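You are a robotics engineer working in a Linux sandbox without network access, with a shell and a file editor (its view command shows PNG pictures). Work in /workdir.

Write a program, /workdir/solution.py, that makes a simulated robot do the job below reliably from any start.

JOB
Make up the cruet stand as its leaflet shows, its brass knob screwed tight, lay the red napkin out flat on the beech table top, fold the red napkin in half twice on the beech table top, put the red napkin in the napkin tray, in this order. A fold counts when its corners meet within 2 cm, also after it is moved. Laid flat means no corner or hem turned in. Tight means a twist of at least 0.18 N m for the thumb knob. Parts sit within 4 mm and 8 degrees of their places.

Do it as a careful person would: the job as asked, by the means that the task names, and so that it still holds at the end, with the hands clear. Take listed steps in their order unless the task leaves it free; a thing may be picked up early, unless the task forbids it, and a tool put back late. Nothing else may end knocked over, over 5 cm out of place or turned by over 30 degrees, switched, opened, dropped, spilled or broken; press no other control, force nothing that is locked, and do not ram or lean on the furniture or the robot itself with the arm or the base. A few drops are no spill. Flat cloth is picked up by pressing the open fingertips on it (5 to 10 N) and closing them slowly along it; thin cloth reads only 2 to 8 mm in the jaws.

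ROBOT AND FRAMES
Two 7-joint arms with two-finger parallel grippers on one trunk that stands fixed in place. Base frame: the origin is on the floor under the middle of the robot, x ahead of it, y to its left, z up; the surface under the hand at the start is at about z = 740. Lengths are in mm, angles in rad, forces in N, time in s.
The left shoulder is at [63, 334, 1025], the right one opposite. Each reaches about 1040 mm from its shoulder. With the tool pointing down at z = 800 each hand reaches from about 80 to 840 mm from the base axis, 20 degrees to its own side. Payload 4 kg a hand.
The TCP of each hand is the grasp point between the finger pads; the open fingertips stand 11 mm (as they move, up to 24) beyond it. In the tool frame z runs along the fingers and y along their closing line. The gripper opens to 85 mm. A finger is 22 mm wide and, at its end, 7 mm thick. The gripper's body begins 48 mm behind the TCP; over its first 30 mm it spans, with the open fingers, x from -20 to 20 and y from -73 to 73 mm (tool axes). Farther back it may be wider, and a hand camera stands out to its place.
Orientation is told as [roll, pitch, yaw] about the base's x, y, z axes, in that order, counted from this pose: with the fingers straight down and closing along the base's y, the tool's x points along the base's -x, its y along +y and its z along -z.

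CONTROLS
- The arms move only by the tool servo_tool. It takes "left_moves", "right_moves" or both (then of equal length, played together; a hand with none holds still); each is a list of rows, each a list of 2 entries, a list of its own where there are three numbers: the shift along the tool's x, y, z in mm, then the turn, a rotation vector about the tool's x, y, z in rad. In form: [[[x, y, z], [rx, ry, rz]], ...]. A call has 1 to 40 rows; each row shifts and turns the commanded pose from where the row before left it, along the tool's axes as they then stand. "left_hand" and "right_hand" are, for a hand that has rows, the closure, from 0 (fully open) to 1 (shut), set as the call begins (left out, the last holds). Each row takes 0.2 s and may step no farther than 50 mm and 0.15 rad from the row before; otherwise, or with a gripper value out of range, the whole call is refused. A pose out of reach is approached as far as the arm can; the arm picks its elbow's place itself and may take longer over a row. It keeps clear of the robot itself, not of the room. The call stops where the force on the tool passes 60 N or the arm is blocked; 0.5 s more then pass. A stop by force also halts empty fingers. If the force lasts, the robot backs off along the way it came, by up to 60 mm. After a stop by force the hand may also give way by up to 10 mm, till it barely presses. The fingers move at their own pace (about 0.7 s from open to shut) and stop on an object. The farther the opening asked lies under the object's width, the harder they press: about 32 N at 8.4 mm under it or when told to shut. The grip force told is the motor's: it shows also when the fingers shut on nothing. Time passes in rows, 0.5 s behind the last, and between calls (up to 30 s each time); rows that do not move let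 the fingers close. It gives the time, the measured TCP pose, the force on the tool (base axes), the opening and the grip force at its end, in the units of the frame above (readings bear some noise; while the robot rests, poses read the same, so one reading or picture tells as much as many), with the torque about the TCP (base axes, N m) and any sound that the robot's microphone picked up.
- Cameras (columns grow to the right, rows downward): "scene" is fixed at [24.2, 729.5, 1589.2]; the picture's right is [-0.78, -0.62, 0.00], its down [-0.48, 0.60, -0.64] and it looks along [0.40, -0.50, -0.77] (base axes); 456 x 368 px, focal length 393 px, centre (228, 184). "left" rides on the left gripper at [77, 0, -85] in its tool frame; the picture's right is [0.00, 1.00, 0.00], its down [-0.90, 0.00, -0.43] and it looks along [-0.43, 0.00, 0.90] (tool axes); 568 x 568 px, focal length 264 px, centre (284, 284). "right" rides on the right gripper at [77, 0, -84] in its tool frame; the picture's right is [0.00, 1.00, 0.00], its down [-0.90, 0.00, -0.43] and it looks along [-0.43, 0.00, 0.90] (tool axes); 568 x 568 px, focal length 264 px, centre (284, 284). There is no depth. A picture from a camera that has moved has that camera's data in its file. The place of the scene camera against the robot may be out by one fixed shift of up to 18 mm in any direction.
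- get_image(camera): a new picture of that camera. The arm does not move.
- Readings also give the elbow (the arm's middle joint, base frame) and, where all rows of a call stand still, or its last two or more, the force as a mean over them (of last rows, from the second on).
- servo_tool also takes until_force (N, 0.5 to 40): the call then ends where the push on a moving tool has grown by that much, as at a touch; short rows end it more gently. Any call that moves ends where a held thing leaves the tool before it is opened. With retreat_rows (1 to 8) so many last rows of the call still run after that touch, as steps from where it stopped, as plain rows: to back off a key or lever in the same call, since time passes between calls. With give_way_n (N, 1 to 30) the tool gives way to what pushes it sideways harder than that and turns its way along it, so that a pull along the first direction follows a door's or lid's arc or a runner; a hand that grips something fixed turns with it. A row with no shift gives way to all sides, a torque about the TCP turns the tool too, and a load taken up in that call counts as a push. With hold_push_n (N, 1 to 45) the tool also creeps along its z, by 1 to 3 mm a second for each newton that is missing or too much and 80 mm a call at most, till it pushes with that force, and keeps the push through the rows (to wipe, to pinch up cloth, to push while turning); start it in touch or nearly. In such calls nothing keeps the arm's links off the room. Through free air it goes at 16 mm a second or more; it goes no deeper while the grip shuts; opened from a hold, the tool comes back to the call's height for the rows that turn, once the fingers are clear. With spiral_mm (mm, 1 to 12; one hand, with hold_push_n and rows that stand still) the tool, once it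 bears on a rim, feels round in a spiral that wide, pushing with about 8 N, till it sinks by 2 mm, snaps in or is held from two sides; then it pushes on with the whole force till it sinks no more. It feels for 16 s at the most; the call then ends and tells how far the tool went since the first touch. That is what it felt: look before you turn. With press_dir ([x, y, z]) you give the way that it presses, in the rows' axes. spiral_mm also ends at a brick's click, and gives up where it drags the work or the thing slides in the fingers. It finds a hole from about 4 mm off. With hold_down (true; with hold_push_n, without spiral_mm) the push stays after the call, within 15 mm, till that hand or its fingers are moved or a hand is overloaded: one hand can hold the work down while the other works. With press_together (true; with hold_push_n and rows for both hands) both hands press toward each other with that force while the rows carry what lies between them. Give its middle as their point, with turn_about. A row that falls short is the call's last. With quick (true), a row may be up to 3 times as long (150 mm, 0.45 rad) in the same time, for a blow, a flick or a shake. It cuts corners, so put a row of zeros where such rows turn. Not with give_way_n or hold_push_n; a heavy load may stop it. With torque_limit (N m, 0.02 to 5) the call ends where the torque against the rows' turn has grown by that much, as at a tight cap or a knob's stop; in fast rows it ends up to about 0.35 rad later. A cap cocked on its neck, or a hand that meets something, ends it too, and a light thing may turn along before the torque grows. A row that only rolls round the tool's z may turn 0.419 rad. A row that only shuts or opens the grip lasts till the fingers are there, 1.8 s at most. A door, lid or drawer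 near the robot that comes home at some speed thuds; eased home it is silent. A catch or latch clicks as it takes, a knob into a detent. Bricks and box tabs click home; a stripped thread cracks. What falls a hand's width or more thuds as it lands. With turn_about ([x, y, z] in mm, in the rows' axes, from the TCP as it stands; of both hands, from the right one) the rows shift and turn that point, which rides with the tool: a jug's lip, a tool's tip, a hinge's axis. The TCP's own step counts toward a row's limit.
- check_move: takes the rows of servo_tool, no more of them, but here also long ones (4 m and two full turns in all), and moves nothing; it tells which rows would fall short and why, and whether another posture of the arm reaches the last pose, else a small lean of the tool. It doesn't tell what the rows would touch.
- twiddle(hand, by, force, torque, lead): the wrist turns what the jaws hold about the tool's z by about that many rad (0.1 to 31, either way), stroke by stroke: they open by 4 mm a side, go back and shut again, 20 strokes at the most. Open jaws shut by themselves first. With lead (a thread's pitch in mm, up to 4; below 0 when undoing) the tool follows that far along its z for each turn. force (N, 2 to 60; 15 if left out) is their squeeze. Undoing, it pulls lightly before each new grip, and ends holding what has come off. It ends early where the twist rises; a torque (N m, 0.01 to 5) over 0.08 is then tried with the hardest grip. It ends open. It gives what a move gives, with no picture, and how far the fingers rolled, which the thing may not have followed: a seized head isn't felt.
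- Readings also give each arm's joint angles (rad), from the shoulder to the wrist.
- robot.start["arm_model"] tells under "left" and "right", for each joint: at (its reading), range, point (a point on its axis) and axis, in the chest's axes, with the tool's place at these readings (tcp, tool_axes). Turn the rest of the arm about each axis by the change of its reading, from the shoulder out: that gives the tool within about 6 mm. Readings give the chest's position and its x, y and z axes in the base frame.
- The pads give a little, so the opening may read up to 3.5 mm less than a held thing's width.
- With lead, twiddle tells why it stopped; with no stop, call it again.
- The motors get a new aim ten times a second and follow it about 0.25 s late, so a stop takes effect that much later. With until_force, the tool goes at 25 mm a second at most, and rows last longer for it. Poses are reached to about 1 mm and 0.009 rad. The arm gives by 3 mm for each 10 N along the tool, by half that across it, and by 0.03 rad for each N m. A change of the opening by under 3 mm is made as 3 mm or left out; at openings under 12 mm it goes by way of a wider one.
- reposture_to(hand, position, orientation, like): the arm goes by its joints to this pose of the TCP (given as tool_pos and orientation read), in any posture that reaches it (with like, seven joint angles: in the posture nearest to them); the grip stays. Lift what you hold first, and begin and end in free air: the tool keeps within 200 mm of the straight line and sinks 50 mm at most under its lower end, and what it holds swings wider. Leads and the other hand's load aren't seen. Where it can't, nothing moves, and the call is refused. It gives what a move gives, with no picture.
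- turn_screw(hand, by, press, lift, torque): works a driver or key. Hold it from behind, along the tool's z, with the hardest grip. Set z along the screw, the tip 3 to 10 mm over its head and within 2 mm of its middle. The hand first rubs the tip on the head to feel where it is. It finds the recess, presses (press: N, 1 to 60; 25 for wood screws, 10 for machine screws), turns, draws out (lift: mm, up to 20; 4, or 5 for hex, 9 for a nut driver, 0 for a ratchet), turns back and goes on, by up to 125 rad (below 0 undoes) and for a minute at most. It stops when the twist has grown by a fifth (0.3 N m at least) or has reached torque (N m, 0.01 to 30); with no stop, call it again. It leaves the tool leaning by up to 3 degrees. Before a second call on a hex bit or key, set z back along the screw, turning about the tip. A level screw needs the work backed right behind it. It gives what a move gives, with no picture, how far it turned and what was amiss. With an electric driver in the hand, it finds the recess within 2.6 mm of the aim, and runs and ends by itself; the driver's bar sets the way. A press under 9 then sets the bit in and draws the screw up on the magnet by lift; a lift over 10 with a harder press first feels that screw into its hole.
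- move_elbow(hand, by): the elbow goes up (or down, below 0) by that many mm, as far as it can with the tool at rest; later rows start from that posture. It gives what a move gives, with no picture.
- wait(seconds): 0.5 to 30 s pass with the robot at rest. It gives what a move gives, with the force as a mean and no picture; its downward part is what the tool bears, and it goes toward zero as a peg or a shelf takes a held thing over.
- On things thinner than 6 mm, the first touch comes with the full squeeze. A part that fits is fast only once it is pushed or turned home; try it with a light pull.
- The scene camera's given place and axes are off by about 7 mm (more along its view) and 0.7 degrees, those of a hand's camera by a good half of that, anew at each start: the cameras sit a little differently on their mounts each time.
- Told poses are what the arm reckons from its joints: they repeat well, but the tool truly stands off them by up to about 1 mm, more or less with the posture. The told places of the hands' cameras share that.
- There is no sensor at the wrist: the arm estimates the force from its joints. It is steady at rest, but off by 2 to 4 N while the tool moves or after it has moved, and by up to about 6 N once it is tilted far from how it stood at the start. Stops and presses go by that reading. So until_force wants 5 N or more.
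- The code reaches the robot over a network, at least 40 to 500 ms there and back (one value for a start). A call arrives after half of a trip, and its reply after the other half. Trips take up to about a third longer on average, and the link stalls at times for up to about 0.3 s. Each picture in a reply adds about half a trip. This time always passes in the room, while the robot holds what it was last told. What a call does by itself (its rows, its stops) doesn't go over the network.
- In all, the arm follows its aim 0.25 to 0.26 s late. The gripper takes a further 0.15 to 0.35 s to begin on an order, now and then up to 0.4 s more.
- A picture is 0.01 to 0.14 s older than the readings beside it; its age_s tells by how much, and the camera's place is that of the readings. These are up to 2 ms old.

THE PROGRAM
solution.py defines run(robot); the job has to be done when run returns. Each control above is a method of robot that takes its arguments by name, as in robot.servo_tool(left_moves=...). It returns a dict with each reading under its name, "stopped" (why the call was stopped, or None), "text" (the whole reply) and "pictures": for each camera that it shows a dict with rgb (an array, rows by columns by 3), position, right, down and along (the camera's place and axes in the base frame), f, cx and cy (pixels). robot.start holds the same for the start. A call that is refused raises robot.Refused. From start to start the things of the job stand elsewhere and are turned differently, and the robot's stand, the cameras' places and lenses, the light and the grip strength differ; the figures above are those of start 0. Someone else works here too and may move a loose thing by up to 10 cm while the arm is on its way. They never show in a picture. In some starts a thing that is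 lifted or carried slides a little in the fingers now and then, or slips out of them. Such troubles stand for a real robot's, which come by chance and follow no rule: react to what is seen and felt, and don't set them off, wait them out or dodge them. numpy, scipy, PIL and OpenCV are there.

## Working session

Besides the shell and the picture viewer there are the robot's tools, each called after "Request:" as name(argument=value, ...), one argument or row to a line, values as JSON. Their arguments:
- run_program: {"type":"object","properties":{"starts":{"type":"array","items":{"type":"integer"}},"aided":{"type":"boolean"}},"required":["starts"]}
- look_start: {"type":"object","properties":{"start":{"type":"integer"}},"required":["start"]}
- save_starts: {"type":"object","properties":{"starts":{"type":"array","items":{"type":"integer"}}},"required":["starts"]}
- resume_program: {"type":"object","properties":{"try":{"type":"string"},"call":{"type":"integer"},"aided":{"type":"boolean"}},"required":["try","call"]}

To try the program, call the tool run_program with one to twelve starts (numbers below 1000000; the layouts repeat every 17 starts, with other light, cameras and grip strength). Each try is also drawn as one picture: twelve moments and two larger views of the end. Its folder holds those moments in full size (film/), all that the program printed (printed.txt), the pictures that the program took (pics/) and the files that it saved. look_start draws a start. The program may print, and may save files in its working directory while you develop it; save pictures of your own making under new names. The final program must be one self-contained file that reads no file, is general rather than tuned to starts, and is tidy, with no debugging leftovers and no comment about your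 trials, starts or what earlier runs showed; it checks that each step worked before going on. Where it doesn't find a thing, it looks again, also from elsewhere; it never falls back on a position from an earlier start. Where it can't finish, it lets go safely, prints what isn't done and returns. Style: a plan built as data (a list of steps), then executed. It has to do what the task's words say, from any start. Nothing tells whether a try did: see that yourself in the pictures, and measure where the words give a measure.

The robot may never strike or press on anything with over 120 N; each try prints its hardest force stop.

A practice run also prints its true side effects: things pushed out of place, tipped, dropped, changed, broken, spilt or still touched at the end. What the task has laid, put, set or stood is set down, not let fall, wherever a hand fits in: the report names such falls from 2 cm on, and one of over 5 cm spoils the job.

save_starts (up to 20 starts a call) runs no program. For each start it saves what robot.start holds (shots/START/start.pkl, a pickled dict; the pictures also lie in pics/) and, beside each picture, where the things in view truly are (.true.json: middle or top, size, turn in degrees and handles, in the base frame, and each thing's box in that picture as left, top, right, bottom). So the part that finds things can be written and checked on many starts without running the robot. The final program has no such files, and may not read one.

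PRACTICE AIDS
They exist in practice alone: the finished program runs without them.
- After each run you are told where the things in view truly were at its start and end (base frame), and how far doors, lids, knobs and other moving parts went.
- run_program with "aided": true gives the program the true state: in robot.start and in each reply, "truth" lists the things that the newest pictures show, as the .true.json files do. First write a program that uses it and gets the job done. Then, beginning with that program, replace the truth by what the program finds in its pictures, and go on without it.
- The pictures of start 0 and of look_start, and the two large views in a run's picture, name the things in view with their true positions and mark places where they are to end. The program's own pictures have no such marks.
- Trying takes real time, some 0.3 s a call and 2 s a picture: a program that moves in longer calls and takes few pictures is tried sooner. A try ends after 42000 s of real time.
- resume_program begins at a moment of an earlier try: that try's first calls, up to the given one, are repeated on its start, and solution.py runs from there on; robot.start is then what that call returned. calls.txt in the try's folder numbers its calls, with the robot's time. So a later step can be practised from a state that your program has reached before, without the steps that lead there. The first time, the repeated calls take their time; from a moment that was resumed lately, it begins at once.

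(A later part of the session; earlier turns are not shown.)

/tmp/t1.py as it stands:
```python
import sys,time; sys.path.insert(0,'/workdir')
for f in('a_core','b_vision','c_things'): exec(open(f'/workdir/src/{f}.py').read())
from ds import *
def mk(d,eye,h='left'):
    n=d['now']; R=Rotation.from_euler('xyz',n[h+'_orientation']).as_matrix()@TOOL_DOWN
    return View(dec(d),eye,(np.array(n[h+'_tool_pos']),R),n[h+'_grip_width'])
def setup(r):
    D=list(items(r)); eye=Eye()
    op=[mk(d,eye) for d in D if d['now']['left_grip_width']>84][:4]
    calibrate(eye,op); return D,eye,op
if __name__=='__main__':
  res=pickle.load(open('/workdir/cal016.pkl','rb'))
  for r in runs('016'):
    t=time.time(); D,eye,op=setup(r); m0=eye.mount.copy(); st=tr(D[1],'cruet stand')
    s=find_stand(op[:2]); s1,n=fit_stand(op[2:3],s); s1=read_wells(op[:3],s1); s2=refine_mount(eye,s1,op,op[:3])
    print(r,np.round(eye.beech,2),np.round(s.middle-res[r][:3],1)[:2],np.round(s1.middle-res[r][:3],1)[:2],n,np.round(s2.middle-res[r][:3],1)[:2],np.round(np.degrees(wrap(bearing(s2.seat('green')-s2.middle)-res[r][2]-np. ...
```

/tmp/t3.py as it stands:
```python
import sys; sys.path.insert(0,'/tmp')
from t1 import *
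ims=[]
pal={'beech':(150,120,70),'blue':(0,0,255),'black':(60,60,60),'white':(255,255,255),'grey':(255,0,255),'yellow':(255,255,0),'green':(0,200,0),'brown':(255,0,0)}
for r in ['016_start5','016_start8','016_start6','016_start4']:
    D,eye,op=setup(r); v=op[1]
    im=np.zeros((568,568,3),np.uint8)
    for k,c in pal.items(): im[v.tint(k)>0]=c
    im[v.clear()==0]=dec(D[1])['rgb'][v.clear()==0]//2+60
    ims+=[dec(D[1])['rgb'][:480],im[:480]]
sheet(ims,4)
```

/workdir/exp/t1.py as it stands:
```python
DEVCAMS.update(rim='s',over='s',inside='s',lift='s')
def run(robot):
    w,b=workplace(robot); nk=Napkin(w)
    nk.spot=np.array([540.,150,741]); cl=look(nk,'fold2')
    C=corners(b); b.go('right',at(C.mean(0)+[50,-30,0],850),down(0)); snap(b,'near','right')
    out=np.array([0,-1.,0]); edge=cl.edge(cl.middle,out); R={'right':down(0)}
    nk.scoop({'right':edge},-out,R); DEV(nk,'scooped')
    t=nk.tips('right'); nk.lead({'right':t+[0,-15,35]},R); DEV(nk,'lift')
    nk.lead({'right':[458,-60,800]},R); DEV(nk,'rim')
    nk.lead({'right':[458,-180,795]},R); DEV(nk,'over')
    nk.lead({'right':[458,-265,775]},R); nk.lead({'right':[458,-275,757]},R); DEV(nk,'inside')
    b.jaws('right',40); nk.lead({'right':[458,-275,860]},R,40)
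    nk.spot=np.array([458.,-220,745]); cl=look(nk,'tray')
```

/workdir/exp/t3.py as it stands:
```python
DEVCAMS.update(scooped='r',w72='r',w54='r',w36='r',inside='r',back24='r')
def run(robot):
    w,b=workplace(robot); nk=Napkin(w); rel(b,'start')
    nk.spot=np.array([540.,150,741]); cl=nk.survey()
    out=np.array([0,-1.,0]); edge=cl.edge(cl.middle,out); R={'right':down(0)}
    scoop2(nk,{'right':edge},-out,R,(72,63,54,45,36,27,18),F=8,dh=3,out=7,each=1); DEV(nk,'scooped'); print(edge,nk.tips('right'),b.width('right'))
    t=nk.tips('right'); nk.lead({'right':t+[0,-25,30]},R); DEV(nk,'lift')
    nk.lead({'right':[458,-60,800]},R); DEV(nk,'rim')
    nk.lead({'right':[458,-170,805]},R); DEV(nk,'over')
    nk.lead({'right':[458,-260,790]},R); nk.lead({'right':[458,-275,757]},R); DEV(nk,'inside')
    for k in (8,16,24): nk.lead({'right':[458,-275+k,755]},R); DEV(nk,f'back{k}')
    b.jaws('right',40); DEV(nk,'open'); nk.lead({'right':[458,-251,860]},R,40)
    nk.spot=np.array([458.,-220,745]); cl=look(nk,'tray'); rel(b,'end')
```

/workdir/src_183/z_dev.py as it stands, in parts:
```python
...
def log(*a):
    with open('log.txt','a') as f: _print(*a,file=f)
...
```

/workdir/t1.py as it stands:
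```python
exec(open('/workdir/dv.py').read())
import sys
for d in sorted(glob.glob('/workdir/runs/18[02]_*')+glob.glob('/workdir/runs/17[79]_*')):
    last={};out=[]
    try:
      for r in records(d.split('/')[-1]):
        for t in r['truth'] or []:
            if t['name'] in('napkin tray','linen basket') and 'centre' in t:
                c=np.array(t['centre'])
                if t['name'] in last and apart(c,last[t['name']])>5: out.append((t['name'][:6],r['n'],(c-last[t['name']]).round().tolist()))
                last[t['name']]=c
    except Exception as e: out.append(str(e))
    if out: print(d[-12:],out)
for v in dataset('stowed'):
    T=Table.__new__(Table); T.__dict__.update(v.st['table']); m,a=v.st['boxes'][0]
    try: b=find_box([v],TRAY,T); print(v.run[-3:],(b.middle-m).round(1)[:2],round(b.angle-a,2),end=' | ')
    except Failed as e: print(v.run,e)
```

```bash
cd /workdir; cat src/a_core.py
```

```text
"""Cruet stand and napkin: assemble the stand, then spread, fold and stow the napkin."""
import collections
import contextlib
import functools
import itertools

import cv2
import numpy as np
from scipy import ndimage, optimize, spatial
from scipy.spatial.transform import Rotation

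HANDS = ("left", "right")
UP = np.array([0.0, 0.0, 1.0])
TOOL_DOWN = np.diag([-1.0, 1.0, -1.0])
FULL_OPENING = 85.0


class Failed(Exception):
    """A step did not work out; the plan may try it again."""


class OutOfReach(Failed):
    """An arm fell short of a pose."""


# ---------------------------------------------------------------- geometry

def unit(v):
    v = np.asarray(v, float)
    return v / max(np.linalg.norm(v), 1e-9)


def turn(rotvec):
    return Rotation.from_rotvec(rotvec).as_matrix()


def rotvec_of(matrix):
    return Rotation.from_matrix(matrix).as_rotvec()


def wrap(angle):
    return (angle + np.pi) % (2 * np.pi) - np.pi


def heading(angle):
    return np.array([np.cos(angle), np.sin(angle), 0.0])


def bearing(v):
    return float(np.arctan2(v[1], v[0]))


def at(xy, z):
    return np.array([xy[0], xy[1], z], float)


def apart(a, b):
    return float(np.hypot(a[0] - b[0], a[1] - b[1]))


def down(yaw=0.0, lean=0.0, toward=None):
    """Tool axes: fingers down, camera trailing behind heading `yaw`, tips leaning `toward` a heading."""
    toward = yaw if toward is None else toward
    return turn(np.cross(heading(toward), UP) * lean) @ turn(UP * yaw) @ TOOL_DOWN


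def tip_reach(opening):
    """How far the fingertips stand beyond the TCP at this opening."""
    return float(np.interp(opening, [0, 20, 36, 50, 65, 85], [24.0, 23.8, 22.5, 20.5, 17.5, 11.0]))


# ---------------------------------------------------------------- arm model

class Arm:
    """Kinematics of one arm, to foresee what it reaches and how its wrist winds up."""

    def __init__(self, model, chest):
        self.zero = np.array(model["at"])
        self.limit = np.array(model["range"])
        self.points = np.array(model["point"]) + chest
        self.axes = np.array([unit(a) for a in model["axis"]])
        self.tcp = np.array(model["tcp"]) + chest
        self.tool = Rotation.from_matrix(np.array(model["tool_axes"]).T).as_matrix()
        self.shoulder = self.points[1]

    def forward(self, q):
        spins = turn(self.axes * (q - self.zero)[:, None])
        rot, shift, points, axes = np.eye(3), np.zeros(3), [], []
        for spin, point, axis in zip(spins, self.points, self.axes):
            points.append(rot @ point + shift)
            axes.append(rot @ axis)
            shift = shift + rot @ (point - spin @ point)
            rot = rot @ spin
        return rot @ self.tcp + shift, rot @ self.tool, np.array(points), np.array(axes)

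    def follow(self, q, poses):
        """Joint angles after tracking these poses with an endless last joint, and the worst miss in mm."""
        q, worst = np.array(q, float), 0.0
        low, high = self.limit[:6, 0] + 0.05, self.limit[:6, 1] - 0.05
        low[3] = 0.25
        for position, axes in poses:
            for _ in range(8):
                p, r, points, joints = self.forward(q)
                error = np.r_[(position - p) / 300, rotvec_of(axes @ r.T)]
                if np.linalg.norm(error) < 0.004:
                    break
                jac = np.vstack([np.cross(joints, p - points).T / 300, joints.T])
                ease = np.r_[np.clip(np.minimum(q[:6] - low, high - q[:6]) / 0.3, 0.15, 1), 1]
                step = ease * (jac.T @ np.linalg.solve(jac * ease @ jac.T + 2e-3 * np.eye(6), error))
                q += step / max(1.0, np.abs(step).max() / 0.4)
                q[:6] = np.clip(q[:6], low, high)
            worst = max(worst, 300 * np.linalg.norm(error))
        return q, worst

    def stretch(self, position, axes):
        """Share of the arm's length that it takes to put the wrist behind this pose."""
        hand = np.linalg.norm(self.tcp - self.points[5])
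        length = np.linalg.norm(self.points[3] - self.points[1]) + np.linalg.norm(self.points[5] - self.points[3])
        return np.linalg.norm(position - hand * axes[:, 2] - self.shoulder) / length


# ---------------------------------------------------------------- motion

def glide(start, end, count, spin=0):
    """Poses on the straight way from one pose to another, with `spin` more full turns of the wrist."""
    swing = rotvec_of(start[1].T @ end[1])
    return [(start[0] + (end[0] - start[0]) * t, start[1] @ turn(swing * t) @ turn(UP * 2 * np.pi * spin * t))
            for t in np.arange(1, count + 1) / count]


def rows_along(start, path):
    """The servo rows that lead from a pose through these others."""
    return [[(r.T @ (position - p)).tolist(), rotvec_of(r.T @ axes).tolist()]
            for (p, r), (position, axes) in zip([start, *path], path)]


def rows_needed(start, end, step, spin=0, swing=0.14):
    twist = rotvec_of(start[1].T @ end[1])
    angle = np.hypot(np.linalg.norm(twist[:2]), twist[2] + 2 * np.pi * spin)
    if spin:
        angle += np.linalg.norm(twist[:2])
    return int(max(1, np.ceil(np.linalg.norm(end[0] - start[0]) / step), np.ceil(angle / swing)))


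class Body:
    """The robot's two hands: readings, the poses last commanded, and moves in the base frame."""

    def __init__(self, robot):
        self.robot = robot
        self.now = dict(robot.start)
        chest = np.array(self.now["chest position"], float)
        self.arms = {h: Arm(robot.start["arm_model"][h], chest) for h in HANDS}
        self.aim = {h: self.pose(h) for h in HANDS}
        self.heeds_losses = True

    def pose(self, hand):
        axes = Rotation.from_euler("xyz", self.now[hand + "_orientation"]).as_matrix() @ TOOL_DOWN
        return np.array(self.now[hand + "_tool_pos"], float), axes

    def width(self, hand):
        return self.now[hand + "_grip_width"]

    def force(self, hand):
        return np.array(self.now[hand + "_wrist_force"], float)

    def joints(self, hand):
        return np.array(self.now[hand + "_joint angles"], float)

    def call(self, control, **arguments):
        try:
            reply = getattr(self.robot, control)(**arguments)
        except self.robot.Refused as refusal:
            raise Failed(f"{control} was refused: {refusal}") from refusal
        self.now.update(reply)
        return reply

    def play(self, paths, opening=None, **options):
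        """Lead the hands through these poses, one a row. Tells whether an awaited touch ended the move."""
        for hand, width in (opening or {}).items():
            options[hand + "_hand"] = float(np.clip(1 - width / FULL_OPENING, 0, 1))
        total = len(next(iter(paths.values())))
        for first in range(0, total, 40):
            moves = {}
            for hand, path in paths.items():
                moves[hand + "_moves"] = rows_along(self.aim[hand], path[first:first + 40])
                self.aim[hand] = path[first:first + 40][-1]
            reply = self.call("servo_tool", **moves, **options)
            stopped = reply["stopped"]
            for hand in paths:
                (p, r), (aim_p, aim_r) = self.pose(hand), self.aim[hand]
                miss = max(np.linalg.norm(p - aim_p), 100 * np.linalg.norm(rotvec_of(r.T @ aim_r)))
                if stopped or miss > 2.5:
                    self.aim[hand] = (p, r)
                if miss > 10 and not stopped and any(hand in key and "out of reach" in key for key in reply):
                    raise OutOfReach(f"the {hand} hand cannot reach {np.round(aim_p)}")
            if stopped and ("spiral_mm" in options or "until_force" in options and "changed by" in stopped):
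                return True
            if stopped and (self.heeds_losses or "left the tool" not in stopped):
                raise Failed(stopped)
        return False

    def reaches(self, hand, poses):
        """Ask the robot whether the hand gets through these poses from where it is."""
        reply = self.robot.check_move(**{hand + "_moves": rows_along(self.aim[hand], poses)})
        return "fall short" not in reply["text"]

    def untangle(self, hand, position, axes):
        """Bring an arm into a pose by its joints, with its elbow straight up."""
        arm, like = self.arms[hand], np.array([0, 0.6, 0, 1.2, 0, 1.35, 0])
        for _ in range(4):
            like[[2, 4]] = 0
            like, _ = arm.follow(like, glide(arm.forward(like)[:2], (position, axes), 12))
        self.call("reposture_to", hand=hand, position=position.tolist(), like=np.clip(wrap(like), -3, 3).tolist(),
                  orientation=Rotation.from_matrix(axes @ TOOL_DOWN).as_euler("xyz").tolist())
        self.aim[hand] = self.pose(hand)

    def foresee(self, hand, poses):
        """Joint angles and worst miss if the hand went through these poses by the short way."""
        way, last = [], self.aim[hand]
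        for pose in poses:
            way += glide(last, pose, rows_needed(last, pose, 80, swing=0.35))
            last = pose
        return self.arms[hand].follow(self.joints(hand), way)

    def move(self, goals, step=45.0, swing=0.14, unwind=False, then=(), **options):
        """Move hands straight to {hand: (position, axes)}; with `unwind` the wrist may go the long way round."""
        goals = {h: (np.array(p, float), self.aim[h][1] if r is None else r) for h, (p, r) in goals.items()}
        spins = dict.fromkeys(goals, 0)
        if unwind:
            for hand, goal in goals.items():
                joints = np.array([self.foresee(hand, [goal, *then][:n + 1])[0] for n in range(len(then) + 1)])
                winding = joints[:, 6] + 0.85 * joints[:, 4]
                middle = (winding.max() + winding.min()) / 2
                if np.abs(joints[:, 6]).max() > 2.6 and abs(middle) > np.pi + 0.2:
                    arm = self.arms[hand]
                    spins[hand] = -int(np.sign(middle) * np.sign(arm.axes[6] @ arm.tool[:, 2]))
        count = max(rows_needed(self.aim[h], g, step, spins[h], swing) for h, g in goals.items())
        return self.play({h: glide(self.aim[h], g, count, spins[h]) for h, g in goals.items()}, **options)

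    def go(self, hand, position, axes=None, opening=None, **options):
        opening = None if opening is None else {hand: opening}
        return self.move({hand: (position, axes)}, opening=opening, **options)

    def shift(self, hand, by, **options):
        return self.go(hand, self.aim[hand][0] + np.array(by, float), **options)

    def jaws(self, hand, opening, rows=1, **options):
        return self.play({hand: [self.aim[hand]] * rows}, {hand: opening}, **options)

    def leaning(self, hand, position, axes, most=0.97):
        """These axes, with the fingers leaned away from the shoulder as far as it takes to reach a position."""
        arm = self.arms[hand]
        hinge = np.cross(heading(bearing(position - arm.shoulder)), UP)
        leaned = [turn(hinge * lean) @ axes for lean in np.arange(0, 0.9, 0.04)]
        return next((r for r in leaned if arm.stretch(position, r) < most), leaned[-1])

    def settle(self, hand, position, axes, within=0.6):
        """Trim the commanded pose till the measured one is where it should be."""
        for _ in range(4):
            p, r = self.pose(hand)
            if np.linalg.norm(position - p) < within and np.linalg.norm(rotvec_of(r.T @ axes)) < 0.008:
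                break
            aim_p, aim_r = self.aim[hand]
            self.go(hand, aim_p + 0.8 * (position - p), turn(0.8 * rotvec_of(axes @ r.T)) @ aim_r)
```

```bash
cd /workdir; cat sq.py | head -30; cat t3.py; cat v5.py; cat dv.py; ls runs | tail -30; grep -h -E '>> (packet|stowed|strip) call' runs/183*/log.txt | cut -c1-170 | grep -v strip
```

```text
import re,glob,sys
for f in sorted(glob.glob(f'/workdir/runs/{sys.argv[1]}_*/log.txt')):
    o=[]
    for l in open(f):
        if m:=re.match(r'>> look call (\d+).*open (\S+)',l): o.append(f'{float(m[2])*100:.0f}')
        elif m:=re.match(r'>>   flaws ([1-9])',l): o[-1]+='f'*int(m[1])
        elif m:=re.match(r'>>   taut(\d+)',l): o.append('t'+m[1])
        elif l.startswith('>>   missed'): o.append('m')
        elif m:=re.match(r">>   meet (.*)",l): o.append("("+m[1]+")")
        elif m:=re.match(r'>> RESULT(\d) (\d+)',l): o.append(f'[R{m[1]}={m[2]}]')
        elif m:=re.match(r'>> == (flat|fold2): True call (\d+) real (\d+)',l): o.append(f'<{m[1]} #{m[2]} {m[3]}min>')
        elif m:=re.match(r'!! (?:FAILED|LETGO) (.*)',l): o.append('{'+m[1].replace('the ','')[:52]+'}')
    print(f.split('/')[3][-3:],*o)
import re,glob,ast,numpy as np
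for f in sorted(glob.glob('/workdir/runs/183_*/log.txt')):
    on=False;out=[];k=0;lastw={'L':85,'R':85}
    for l in open(f):
        if m:=re.match(r'>> look call (\d+).*open (\S+) area \S+ (.*)',l):
            if on: out.append(f'\n     {float(m[2])*100:.0f} #{m[1]} {m[3][:110]}'.replace(', ',' ').replace('] [','|')); k+=1
            if k>5: on=False
        elif 'RESULT2' in l: on=True; k=0
        elif on and k and (m:=re.match(r'#\d+ \S+ servo ([LR])\d+ (\[.*?\]).* w(\S+) g',l)):
            w=float(m[3])
            if w<15 and lastw[m[1]]>15: out.append(f'<{m[1]} {np.round(ast.literal_eval(m[2])[:2]).astype(int)} w{w}>')
            lastw[m[1]]=w
    if out: print(f.split('/')[3][-3:],*out)
exec(open('/workdir/vv.py').read())
import sys
L=[]
def log(*a): L.append(a[1:])
R=[]
for kind,over,z in (('c_packet','packet',745),('c_tray_top','stowed',750),('c_strip','strip',743)):
    V=list(dataset(kind)); O=list(dataset(over))
    for a in V[::2]:
        o=max((o for o in O if o.run==a.run and o.n<a.n),key=lambda o:o.n); big=Cloth([o],a.C.mean(0),330,z); ah,le=big.directions(); s=SIDES[a.cam]
        C=a.C if over!='strip' else a.C[np.argsort(-s*a.C[:,1])[:2]]
        try: ok=Cloth([a],big.tip(s*le-ah),110,z,600).layers_meet(-ah,s*le)
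        except Failed: continue
        R.append((over=='strip',spread(C),spread(C*[1,1,0]),a.run[-3:]+over[:3],*L[-1],'' if ok else 'REJ'))
R.sort(key=lambda r:r[:3])
for k in (0,1): print(' | '.join(' '.join(map(str,r[1:])) for r in R if r[0]==k),'\n')
"""offline: exec the sources, load the hand views of a run"""
import glob,pickle,cv2,numpy as np,re
exec(''.join(open(f).read() for f in sorted(glob.glob('/workdir/src/[a-y]_*.py'))))
def records(run):
    with open(glob.glob(f'/workdir/runs/{run}*/data.pkl')[0] if '_' not in run else f'/workdir/runs/{run}/data.pkl','rb') as f:
        while True:
            try: yield pickle.load(f)
            except EOFError: return
def eyes(s):
    E={}
    st=pickle.load(open(f'/workdir/shots/{s}/start.pkl','rb'))
    for h in HANDS:
        E[h]=Eye(); ax=Rotation.from_euler('xyz',st[h+'_orientation']).as_matrix()@TOOL_DOWN
        calibrate(E[h],[View(st['pictures'][h],E[h],(np.array(st[h+'_tool_pos']),ax),85)])
    return E
def view(r,E):
    p=dict(r['pic']); p['rgb']=cv2.imdecode(p['png'],1); h=r['cam']; n=r['now']
    v=View(p,E[h],(np.array(n[h+'_tool_pos']),Rotation.from_euler('xyz',n[h+'_orientation']).as_matrix()@TOOL_DOWN),n[h+'_grip_width']); v.rgb=p['rgb']; v.n=r['n']; v.cam=h
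    t=[t for t in r['truth'] or [] if t['name']=='red napkin']; v.C=np.array(t[0]['own_corners']) if t else None; v.open=t[0].get('lies_open') if t else None
    return v
def views(run,s=0):
    E=eyes(s); return [view(r,E) for r in records(run) if r['cam']!='scene']
def top(v,pts):
    px=v.project(pts).astype(np.float32); return cv2.remap(v.rgb,px[...,0],px[...,1],cv2.INTER_LINEAR)
def up(im): return np.ascontiguousarray(im[::-1,::-1])
def state(s,run='087'):
    st=pickle.load(open(f'/workdir/runs/{run}_start{s}/state.pkl','rb')); E={}
    for h,(m,b) in st['eyes'].items(): E[h]=Eye(); E[h].mount,E[h].beech=m,b
    return E,st
def rsurvey(s):
    E,st=state(s); return [view(r,E) for r in records(f'087_start{s}') if r['tag']=='rsurvey'],st
def selfcal(run,h='left'):
    E={k:Eye() for k in HANDS}; R=[r for r in records(run) if r['cam']==h]
    vs=[view(r,E) for r in R[:7]]; calibrate(E[h],vs[:4]); stand=find_stand(vs[:4]); stand=find_stand(vs[6:7])
    refine_mount(E[h],stand,vs[:4],[v for v in vs if fit_stand([v],stand)[1]>60])
    return {r['n']:view(r,E) for r in R}
def svs(run):
    d=glob.glob(f'/workdir/runs/{run}*')[0]; st=pickle.load(open(d+'/state.pkl','rb')); E={}
    for h,(m,b) in st['eyes'].items(): E[h]=Eye(); E[h].mount,E[h].beech=m,b
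    out=[]
    for r in records(d.split('/')[-1]):
        if r['cam']!='scene': v=view(r,E); v.tag=r['tag']; out.append(v)
    return out,st
def rect(v,c,half=130,n=400,z=743,marks=()):
    g=(np.arange(n)-(n-1)/2)*half*2/n; im=top(v,mesh(c[0]-g,c[1]-g,z)).copy()
    for k in marks: cv2.circle(im,(int(n/2+(c[1]-k[1])*n/2/half),int(n/2+(c[0]-k[0])*n/2/half)),2,(0,255,255),-1)
    cv2.putText(im,f'{v.n}{v.cam[0]}',(3,14),0,.5,(255,255,0),1); return im
def sheet(ims,cols,name='/workdir/v/a.png'):
    ims=list(ims)+[np.zeros_like(ims[0])]*(-len(ims)%cols)
    cv2.imwrite(name,np.vstack([np.hstack(ims[i:i+cols]) for i in range(0,len(ims),cols)])[:,:,::-1])
def dataset(kind,pick=lambda r:True,pat='*',folder='ds2'):
    for f in sorted(glob.glob(f'/workdir/{folder}/{pat}.pkl')):
        st,rs=pickle.load(open(f,'rb')); E={}
        for h,(m,b) in st['eyes'].items(): E[h]=Eye(); E[h].mount,E[h].beech=m,b
        for r in rs:
            if r['kind']==kind and pick(r):
                v=view(r,E); v.run=r['run']; v.tag=r['tag']; v.st=st; yield v
180_start147
180_start149
180_start150
180_start151
180_start152
181_start91
182_start153
182_start155
182_start156
182_start157
182_start158
182_start160
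182_start161
182_start162
182_start163
182_start164
182_start165
182_start166
183_start164
183_start171
183_start173
183_start174
183_start175
183_start176
183_start180
183_start182
183_start183
183_start184
183_start185
183_start186
>> packet call 832 t 1511.6 open 0.28 area 0.247 order 3012 [278, -4, 741] [[-5, 4, 1], [-3, 2, 1], [-2, -2, 1]] SPREAD 6 6
>> stowed call 874 t 1588.5 open 0.25 area 0.228 order 3210 [339, -405, 746] [[-2, 0, 0], [-9, 9, 2], [-13, 13, 5]] SPREAD 19 18
>> packet call 496 t 1148.2 open 0.25 area 0.226 order 3210 [398, -95, 742] [[-9, 3, 0], [11, -4, 1], [1, -1, 5]] SPREAD 21 21
>> packet call 895 t 1789.6 open 0.27 area 0.239 order 2031 [286, -29, 741] [[1, -5, 4], [-1, -2, 4], [5, -1, 5]] SPREAD 7 6
>> stowed call 935 t 1870.4 open 0.27 area 0.245 order 2031 [324, -291, 746] [[-2, -4, 4], [-3, -2, 4], [4, 0, 5]] SPREAD 7 7
>> packet call 660 t 1362.1 open 0.26 area 0.24 order 3210 [288, -20, 741] [[-6, 1, 0], [2, -4, 1], [-9, -3, 3]] SPREAD 11 11
>> stowed call 701 t 1437.3 open 0.25 area 0.239 order 3210 [334, -339, 746] [[-4, 1, 0], [2, -3, 1], [-9, 4, 1]] SPREAD 13 13
>> packet call 898 t 1816.2 open 0.26 area 0.231 order 2130 [340, -59, 746] [[7, -1, 2], [6, -1, 6], [0, -2, 8]] SPREAD 9 7
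>> stowed call 941 t 1893.9 open 0.28 area 0.248 order 2103 [377, -394, 749] [[6, -4, 1], [-14, 8, 4], [1, -3, 4]] SPREAD 23 23
>> packet call 592 t 1143.5 open 0.27 area 0.243 order 3210 [338, -64, 741] [[-7, 2, 1], [-10, -2, 3], [-20, 3, 4]] SPREAD 20 20
>> stowed call 634 t 1212.8 open 0.25 area 0.24 order 3201 [399, -449, 746] [[-9, 1, 0], [-22, 9, 1], [-13, 1, 2]] SPREAD 23 23
>> packet call 927 t 1696.9 open 0.27 area 0.24 order 3012 [340, -65, 741] [[4, 2, 1], [7, 2, 2], [1, 1, 10]] SPREAD 10 7
>> stowed call 970 t 1767.0 open 0.27 area 0.247 order 3012 [376, -437, 745] [[-4, -2, 16], [-2, -2, 17], [-7, 2, 23]] SPREAD 24 7
>> packet call 872 t 1953.0 open 0.26 area 0.237 order 2013 [265, -12, 741] [[4, -1, 1], [6, -1, 1], [7, 2, 4]] SPREAD 8 7
>> stowed call 913 t 2039.3 open 0.26 area 0.24 order 0123 [329, -414, 746] [[10, 6, 0], [2, 10, 0], [2, 20, 5]] SPREAD 20 20
>> packet call 529 t 1193.1 open 0.27 area 0.243 order 2013 [388, -106, 741] [[10, -7, 1], [-7, 6, 2], [10, 2, 6]] SPREAD 21 21
>> packet call 501 t 1099.9 open 0.27 area 0.237 order 2013 [328, -66, 741] [[0, 2, 1], [-2, 6, 1], [7, 7, 4]] SPREAD 10 9
>> stowed call 541 t 1177.3 open 0.25 area 0.244 order 2103 [381, -350, 746] [[-3, 5, 1], [-2, 0, 2], [5, 12, 6]] SPREAD 14 13
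>> packet call 736 t 1426.8 open 0.26 area 0.237 order 3012 [455, -141, 741] [[-10, 1, 5], [-11, 5, 5], [-7, 3, 7]] SPREAD 13 12
>> stowed call 777 t 1495.0 open 0.26 area 0.247 order 3120 [476, -511, 746] [[-9, 16, 2], [-6, 13, 8], [-8, 4, 10]] SPREAD 18 18
```

```bash
cd /workdir; cat ho.py; ls -la *.pkl ds ds2 | head -20; du -sh runs; df -h . | tail -1; timeout 100 python3 sq.py 183 | cut -c1-900
```

```text
exec(open('/workdir/dv.py').read())
import sys,types
def log(*a): pass
st0=pickle.load(open('/workdir/shots/0/start.pkl','rb'))
def fake(st):
    w=Workplace(types.SimpleNamespace(start=st0)); w.table=Table.__new__(Table); w.table.__dict__.update(st['table'])
    c=Cruet(w); c.stand=Stand(*st['stand']); c.board=st['board']; c.fitted=list(SHAPES)
    nk=Napkin(w,c); nk.tray,nk.basket=[Box(k,*a) for k,a in zip((TRAY,BASKET),st['boxes'])]; nk.spot=st['spot']; return nk
def one(d):
    ims=[]; run=d.split('/')[-1]
    try: E,st=state(int(run.split('start')[1]),run[:3])
    except Exception: return ims
    nk=fake(st); ns=[int(x) for x in re.findall(r'>> look call (\d+)',open(d+'/log.txt').read())]
    for v in (view(r,E) for r in records(run) if r['n'] in ns):
        if v.n in ns and v.open and 0.36<v.open<0.88:
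            try: cl=Cloth([v],nk.spot,480)
            except Failed: continue
            h=nk.holds(cl); se=Cloth.straight_end; Cloth.straight_end=lambda s,p,k:p+[1,0,0]; h0=nk.holds(cl); Cloth.straight_end=se
            if h and (not h0 or max(apart(h[0][k],h0[0][k]) for k in HANDS)>1):
                c=nk.spot+[30,0,0]; im=rect(v,c,260,250); uv=lambda k:(int(125+(c[1]-k[1])*125/260),int(125+(c[0]-k[0])*125/260))
                for k in h[0].values(): cv2.drawMarker(im,uv(k),(0,255,0),0,10,2)
                for k in (h0[0].values() if h0 else ()): cv2.drawMarker(im,uv(k),(0,0,255),1,10,2)
                for i,k in enumerate(v.C): cv2.putText(im,str(i),uv(k),0,.45,(0,255,255),1)
                ims.append(im)
    return ims
if __name__=='__main__':
    import multiprocessing as mp
    ims=sum(map(one,sorted(sum((glob.glob(f'/workdir/runs/{r}_*') for r in sys.argv[1:]),[]))),[]); print(len(ims)); sheet(ims[:24],6)
-rw-r--r-- 1 agent agent 1793 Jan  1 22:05 cal016.pkl

ds:
total 145784
drwxr-xr-x  2 agent agent    4096 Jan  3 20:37 .
drwxr-xr-x 19 agent agent    4096 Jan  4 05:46 ..
-rw-r--r--  1 agent agent 2924172 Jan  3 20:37 120_start4.pkl
-rw-r--r--  1 agent agent 3770653 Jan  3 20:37 121_start4.pkl
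-rw-r--r--  1 agent agent 4195939 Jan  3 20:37 122_start4.pkl
-rw-r--r--  1 agent agent 4197129 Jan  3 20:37 123_start4.pkl
-rw-r--r--  1 agent agent 2089420 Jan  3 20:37 125_start4.pkl
-rw-r--r--  1 agent agent 1658244 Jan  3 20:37 126_start4.pkl
-rw-r--r--  1 agent agent 1658244 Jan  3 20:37 127_start4.pkl
-rw-r--r--  1 agent agent 2084892 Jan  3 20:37 128_start4.pkl
-rw-r--r--  1 agent agent 1658244 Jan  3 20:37 129_start4.pkl
-rw-r--r--  1 agent agent 2919884 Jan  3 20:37 130_start4.pkl
-rw-r--r--  1 agent agent 3370855 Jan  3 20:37 131_start4.pkl
-rw-r--r--  1 agent agent 2921361 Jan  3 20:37 132_start4.pkl
-rw-r--r--  1 agent agent 2920901 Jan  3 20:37 133_start4.pkl
-rw-r--r--  1 agent agent 2920183 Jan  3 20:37 134_start4.pkl
11G	runs
/dev/vda        252G   13G   70G  15% /
164 32 m m 37 t321 58 t228 98 <flat #382 19min> t230 [R1=29] (29 23 99) {check first fold 434 corners of napkin do not meet } 52 t256 50 t309 32 t283 42 t266 64 m t209 91f t231 98 <flat #670 39min> t247 {fold napkin in half 704 fingers took too much or too} 99 <flat #716 41min> t231 [R1=7] (1 13 97) (1 9 95) <fold2 #826 49min> [R2=6] (8 9 97) [R3=19] (19 18 95) {check napkin in tray 878 corners of napkin do not me} 25 30 m m 32 t232 81 t228 99 <flat #1018 61min> t230 [R1=14] (4 3 95) (14 9 99)
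171 33 39 t316 52 t231 96 <flat #377 20min> t230 [R1=9] (1 2 98) (6 12 85) <fold2 #490 27min> [R2=21] (20 11 83) {check second fold 500 corners of napkin do not meet } 25 m m 27 32 t161 70 t319 47 t326 48 t315 49 t223 83 t228 96f t229 99f t229 85 t228 99 <flat #888 65min> t228
173 32 50 t300 57 t231 95f t231 97f t231 81 t227 96 <flat #499 28min> {fold napkin in half 515 fingers did not take corners} 94f m t215 99 <flat #574 33min> t247 {fold napkin in half 610 fingers took too much or too} 97 <flat #624 36min> t229 [R1=20] (21 46 32) {check first fold 679 corners of napkin do not meet } 48 m t236 99f t232 99 <flat #775 48min> t231 [R1=14] (3 3 98) (8 8 98) <fold2 #885 56min> [R2=7] (3 5 99) [R3=7] (2 9 100) {END draw the}
174 32 46 t302 59 m t317 52 m t231 96 <flat #441 24min> t231 [R1=129] {check first fold 490 napkin does not lie folded } 55 t247 99 <flat #540 29min> t232 [R1=10] (1 5 98) (2 10 100) <fold2 #651 38min> [R2=11] (1 5 99) [R3=13] (16 10 99) {DONE} 25 m 31 m m 22 16 17 26 t297 43 t345 51 t208 65 t228 84 t230
175 {start knob on thread 67 thumb knob has turned in fin} 32 51 t324 59 m t289 63 t229 94f t229 97f t228 98f t229 98f t229 98f t229 99f t228 99f t228 87 t228 100 <flat #782 46min> t229 [R1=6] (4 8 98) (4 13 65) <fold2 #894 54min> [R2=9] (1 5 99) [R3=23] (19 17 99) {check napkin in tray 945 corners of napkin do not me} 28 m {lay napkin out flat 977 right hand cannot reach [352} 27 m m 26 29 33
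176 {start knob on thread 63 thumb knob is no longer wher} 32 53 m t303 61 t213 95f t229 100 <flat #470 22min> m t231 [R1=5] (2 5 99) (3 12 94) <fold2 #586 28min> [R2=20] (12 11 100) [R3=23] (12 12 98) {DONE} 25 {lay napkin out flat 657 right hand cannot reach [353} 29 32 t231 38 m t298 55 t228 95 <flat #813 47min> t229 [R1=9] (1 7 98) (1 5 94) <fold2 #922 54min> [R2=10] (3 8 98) [R3=24] (10 9 98) {END draw the}
180 {make room on beech top 311 stopped in row 3 (left ha} {make room on beech top 320 something is in way of le} {make room on beech top 328 something is in way of le} {make room on beech top 336 something is in way of le} {make room on beech top 344 something is in way of le} {make room on beech top 352 something is in way of le} {END make roo}
182 32 m 38 t324 59 t240 77 t231 91 t230 100 <flat #456 29min> {fold napkin in half 476 fingers did not take corners} 96f t231 99 <flat #523 34min> t244 {fold napkin in half 556 fingers took too much or too} 95f t230 99 <flat #606 41min> t230 [R1=28] (2 3 100) (35 22 93) {check first fold 661 corners of napkin do not meet } 52 t283 80 t228 96 <flat #752 55min> t229 [R1=8] (2 7 99) (2 11 98) <fold2 #862 62min> [R2=8] (4 16 99) [R3=20] (1 23 99) {check napkin in tray 917 corners of napkin do not me} 26
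183 {make room on beech top 242 stopped in row 8 (left ha} {make room on beech top 251 cruet stand is not betwee} {make room on beech top 259 cruet stand is not betwee} {make room on beech top 267 cruet stand is not betwee} {make room on beech top 275 cruet stand is not betwee} {make room on beech top 283 cruet stand is not betwee} {END make roo}
184 {put post over rod 37 handle post has turned in finge} 32 50 t351 64 t216 97 <flat #410 21min> t229 [R1=12] (3 3 98) (13 8 99) <fold2 #524 27min> [R2=21] (23 14 99) {check second fold 533 corners of napkin do not meet } 27 m m {lay napkin out flat 562 napkin is not in right hand } 26 23 27 34 t196 38 t199 43 t195 63 t227 84 t227 87 t228 87 t282 70 t230 98f t231 99f t231
185 31 47 t307 58 t229 97 <flat #387 20min> t229 [R1=8] (0 0 98) (3 4 100) <fold2 #495 26min> [R2=10] (1 10 99) [R3=14] (2 16 100) {DONE} 25 {lay napkin out flat 569 right hand cannot reach [354} 28 25 m 34 t249 38 m t234 45 m m t291 43 t243 37 t244 34 t223 42 t231
186 {start knob on thread 70 knob missed rod } {start knob on thread 112 thumb knob is no longer whe} 31 53 t358 44 t231 47 t366 46 t373 51 t230 69 m t212 96 <flat #618 35min> t229 [R1=12] (2 5 99) (12 12 90) <fold2 #730 42min> [R2=13] (10 16 99) [R3=18] (0 6 100) {DONE} 26 30 28 m 36 t278 57 t261 98 <flat #935 57min> {fold napkin in half 953 fingers did not take corners} 97 <flat #967 58min> t230 [R1=12] (0 3 98) (12 31 99) {check first fold 1023 corners of napkin do not meet } 48 m t266 42
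```

```bash
cd /workdir; timeout 100 python3 t3.py | cut -c1-210 | head -70
```

```text
164 
     25 #893 order 3210 [339 -405 746|[-2 0 0|-9 9 2|-13 13 5]] SPREAD 19 18 <R [ 349 -271] w2.5> 
     30 #914 order 0321 [273 202 741|[12 -66 0|10 -69 1|8 -59 6]] SPREAD 69 69 <L [377 293] w0.0> <L [378 284] w4.5> <L [377 293] w1.5> 
     32 #944 [[357 264 741|462 32 741|511 77 741|418 193 741]] <L [320 241] w3.2> <R [454  61] w5.2> 
     81 #981 [[362 214 742|301 -58 741|573 -37 741|534 265 741]] <L [526 228] w2.0> 
     99 #1018 [[328 262 744|332 -49 741|641 -54 741|639 262 741]] <L [341 221] w4.0> <L [230 312] w2.0> <R [351 317] w14.0>
171 
     25 #510 order 3210 [398 -95 742|[-9 3 0|11 -4 1|1 -1 5]] SPREAD 21 21 <R [386  65] w6.8> <R [382  71] w3.6> <R [377  76] w7.6> 
     27 #542 [[382 223 741|609 100 741|595 120 741|434 153 741]] <L [410 278] w2.4> 
     32 #564 30 [400 205 741|-19 14 1] 21 [572 109 741|-12 -14 2] <L [381 190] w3.2> <R [532 140] w6.0> 
     70 #599 [[404 186 741|363 -21 742|515 -78 744|577 181 742]] <L [381 193] w2.0> 
     47 #636 [[428 285 741|524 166 741|362 -51 741|520 142 742]] <L [424 293] w3.6> <R [378 -13] w6.8> 
     48 #673 [[375 274 746|526 123 743|369 -76 741|502 149 741]]
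174 
     25 #713 order 3210 [334 -339 746|[-4 1 0|2 -3 1|-9 4 1]] SPREAD 13 13 <R [ 355 -204] w0.9> <R [ 360 -208] w2.0> 
     31 #741 [[264 183 741|287 100 743|282 105 741|285 107 741]] <L [371 264] w8.4> <L [370 270] w3.2> <L [370 277] w7.5> 
     22 #770 01 [315 213 741|13 -65 0] 32 [397 152 741|-57 13 0] <R [401  96] w3.2> 
     16 #791 [[287 189 741|336 184 776|342 153 759|412 175 741]] <L [334 246] w6.1> 
     17 #812 [[460 16 773|528 8 741|552 29 742|613 56 741]] <R [490  12] w3.5> 
     26 #833 [[299 225 748|414 127 741|424 155 742|480 193 740]]
175 
     28 #959 order 2103 [377 -394 749|[6 -4 1|-14 8 4|1 -3 4]] SPREAD 23 23 <R [ 381 -263] w1.2> <R [ 386 -266] w2.0> <L [481 421] w2.0> 
     27 #992 order 0321 [303 -105 741|[15 -16 0|26 -37 3|32 -43 9]] SPREAD 54 53 <R [394  10] w7.2> <R [390  17] w3.2> <R [388  24] w3.2> 
     26 #1022 21 [384 128 741|-14 22 5] 03 [278 142 726|55 -40 16] <L [319 235] w3.5> 
     29 #1045 [[487 -69 741|502 78 783|441 43 752|455 -7 741]] <R [477  48] w2.0> 
     33 #1066 [[421 18 743|372 269 775|314 279 741|378 93 741]] <L [382 266] w2.8>
176 
     25 #646 order 3201 [399 -449 746|[-9 1 0|-22 9 1|-13 1 2]] SPREAD 23 23 <R [ 386 -315] w2.1> <L [480 420] w2.1> 
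     29 #672 order 1320 [318 -134 741|[10 -35 0|4 -35 1|-7 24 2]] SPREAD 61 61 <R [ 355 -178] w2.1> 
     32 #692 [[603 -75 745|521 -9 748|338 201 742|477 -22 757]] <L [377 200] w2.3> <R [547  52] w4.8> 
     38 #731 [[500 -195 741|555 -81 745|585 152 762|532 -70 746]] <L [610 127] w3.7> <R [ 604 -107] w0.0> <R [ 604 -100] w3.2> 
     55 #776 [[580 -146 741|416 124 746|580 229 750|535 52 743]] <L [446  95] w2.1> 
     95 #813 [[322 -128 741|322 189 742|630 194 749|626 -114 741]]
182 
     26 #931 order 0123 [329 -414 746|[10 6 0|2 10 0|2 20 5]] SPREAD 20 20 <R [ 338 -276] w2.2>
184 
     27 #543 order 2013 [388 -106 741|[10 -7 1|-7 6 2|10 2 6]] SPREAD 21 21 <R [374  58] w7.6> <R [369  62] w0.0> <R [375  57] w0.8> <L [480 420] w0.0> 
     26 #573 order 0213 [395 -115 741|[-12 10 0|-15 7 2|-15 22 4]] SPREAD 26 26 <R [457  74] w2.4> 
     23 #593 [[436 86 744|467 62 745|376 180 741|381 79 744]] <L [368 215] w2.8> 
     27 #614 03 [532 33 741|-22 -71 0] 21 [541 74 741|3 -54 4] <R [562  45] w2.0> 
     34 #636 [[471 94 742|502 79 743|383 233 741|499 7 741]] <L [406 196] w6.4> <R [550  60] w3.2> 
     38 #672 [[648 -18 741|532 43 745|657 166 741|572 -59 760]]
185 
     25 #554 order 2103 [381 -350 746|[-3 5 1|-2 0 2|5 12 6]] SPREAD 14 13 <R [ 396 -215] w4.8> <L [480 420] w3.5> 
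     28 #584 order 2013 [348 -148 741|[-6 12 1|-2 1 2|3 24 5]] SPREAD 24 24 <R [361  15] w3.5> 
     25 #606 [[376 184 741|371 165 741|396 185 740|287 227 744]] <R [434 148] w6.4> <R [440 141] w2.9> 
     34 #633 12 [318 269 767|41 -13 4] 03 [460 142 741|56 -1 1] <L [350 338] w2.9> 
     38 #668 12 [300 225 708|-34 -10 22] 30 [324 -11 741|17 31 8] <L [353 290] w2.4> <R [426  74] w4.8> <L [354 296] w1.9> 
     45 #714 [[474 14 749|518 314 741|529 213 747|495 1 743]]
186 
     26 #790 order 3120 [476 -511 746|[-9 16 2|-6 13 8|-8 4 10]] SPREAD 18 18 <R [ 484 -376] w1.4> 
     30 #811 order 3210 [379 40 740|[-4 68 2|-5 16 9|-8 4 9]] SPREAD 68 68 <L [549  76] w4.7> 
     28 #833 order 3210 [542 -22 742|[42 47 0|9 5 8|-1 -2 10]] SPREAD 65 65 <R [612   5] w0.0> <R [614   1] w3.6> 
     36 #859 12 [388 135 737|-10 18 14] 30 [487 -9 742|-2 2 12] <L [423 171] w2.5> <R [602  47] w4.3> 
     57 #894 [[629 -208 741|515 25 745|716 169 750|619 -67 742]] <L [542  -2] w1.4> 
     98 #935 [[417 -135 753|426 172 742|739 169 752|727 -142 741]]
```

```bash
cd /workdir; cat > t5.py <<'E'
import re,glob,ast,numpy as np,sys
R=[]
for f in sorted(sum((glob.glob(f'/workdir/runs/{r}_*/log.txt') for r in sys.argv[1:]),[])):
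    pos={};laid=None;cur=None
    for l in open(f):
        if l[0]=='#':
            for m in re.finditer(r' ([LR])\d+ (\[.*?\])',l): pos[m[1]]=np.array(ast.literal_eval(m[2])[:2])
        elif m:=re.match(r'>> look call (\d+).*open (\S+) area',l):
            if cur and 'took' in cur: cur['after']=float(m[2]); R.append(cur)
            cur=dict(before=float(m[2]),laid=laid); laid=None
        elif l.startswith('>>   pinched') and cur is not None: cur['took']=dict(pos)
        elif l.startswith('>>   laid'): laid=dict(pos)
        elif (m:=re.match(r'>>   taut(\d+)',l)) and cur is not None: cur['t']=int(m[1])
        elif l.startswith('== STEP'): cur=None; laid=None
for name,sel in (('same',lambda d:d<65),('other',lambda d:d>=65)):
    o=[r for r in R if r['laid'] and r['before']<0.7 and sel(max(np.linalg.norm(r['laid'][h]-r['took'][h]) for h in 'LR'))]
    print(name,len(o),' '.join(f"{r['before']*100:.0f}t{r.get('t',0)//10}>{r['after']*100:.0f}" for r in sorted(o,key=lambda r:r['before'])))
E
timeout 100 python3 t5.py 176 179 180 182 183
```

```text
same 26 27t31>30 32t28>42 34t22>42 35t32>35 35t31>32 35t37>46 37t24>34 38t29>55 38t19>43 40t32>41 41t21>50 42t37>42 42t30>45 43t34>51 44t31>49 45t34>49 45t29>60 45t29>43 46t37>51 47t38>54 47t30>45 47t32>48 48t31>49 49t33>42 53t23>55 63t25>66
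other 92 33t23>49 35t28>27 38t23>45 39t33>35 39t36>42 39t23>51 41t34>54 41t20>48 42t22>43 42t21>53 42t20>45 42t26>64 43t21>47 43t19>63 43t24>37 44t19>89 44t23>47 45t21>79 45t32>48 46t23>97 46t29>47 47t19>49 47t21>39 47t36>46 48t21>93 48t23>93 48t33>46 48t21>56 49t37>42 49t24>84 49t22>83 50t24>78 50t22>92 50t30>32 51t24>87 51t20>65 51t23>69 52t23>96 52t23>96 53t23>98 53t31>59 54t21>60 54t21>89 55t23>95 55t22>95 56t22>91 56t21>94 56t33>59 56t19>89 57t23>82 57t22>88 57t22>97 57t23>95 57t26>98 58t34>47 58t22>98 58t22>97 59t26>66 59t21>85 59t23>98 59t31>52 59t28>63 59t24>77 60t22>99 60t23>97 60t34>55 60t23>98 60t25>91 61t21>95 61t22>95 61t21>95 62t23>84 62t22>97 63t23>97 63t22>94 63t22>84 64t23>95 64t22>98 64t20>91 64t21>97 65t22>89 65t22>97 65t22>84 66t21>83 66t23>83 66t21>83 66t32>48 66t23>97 67t22>81 67t23>90 69t18>87 69t21>96
```

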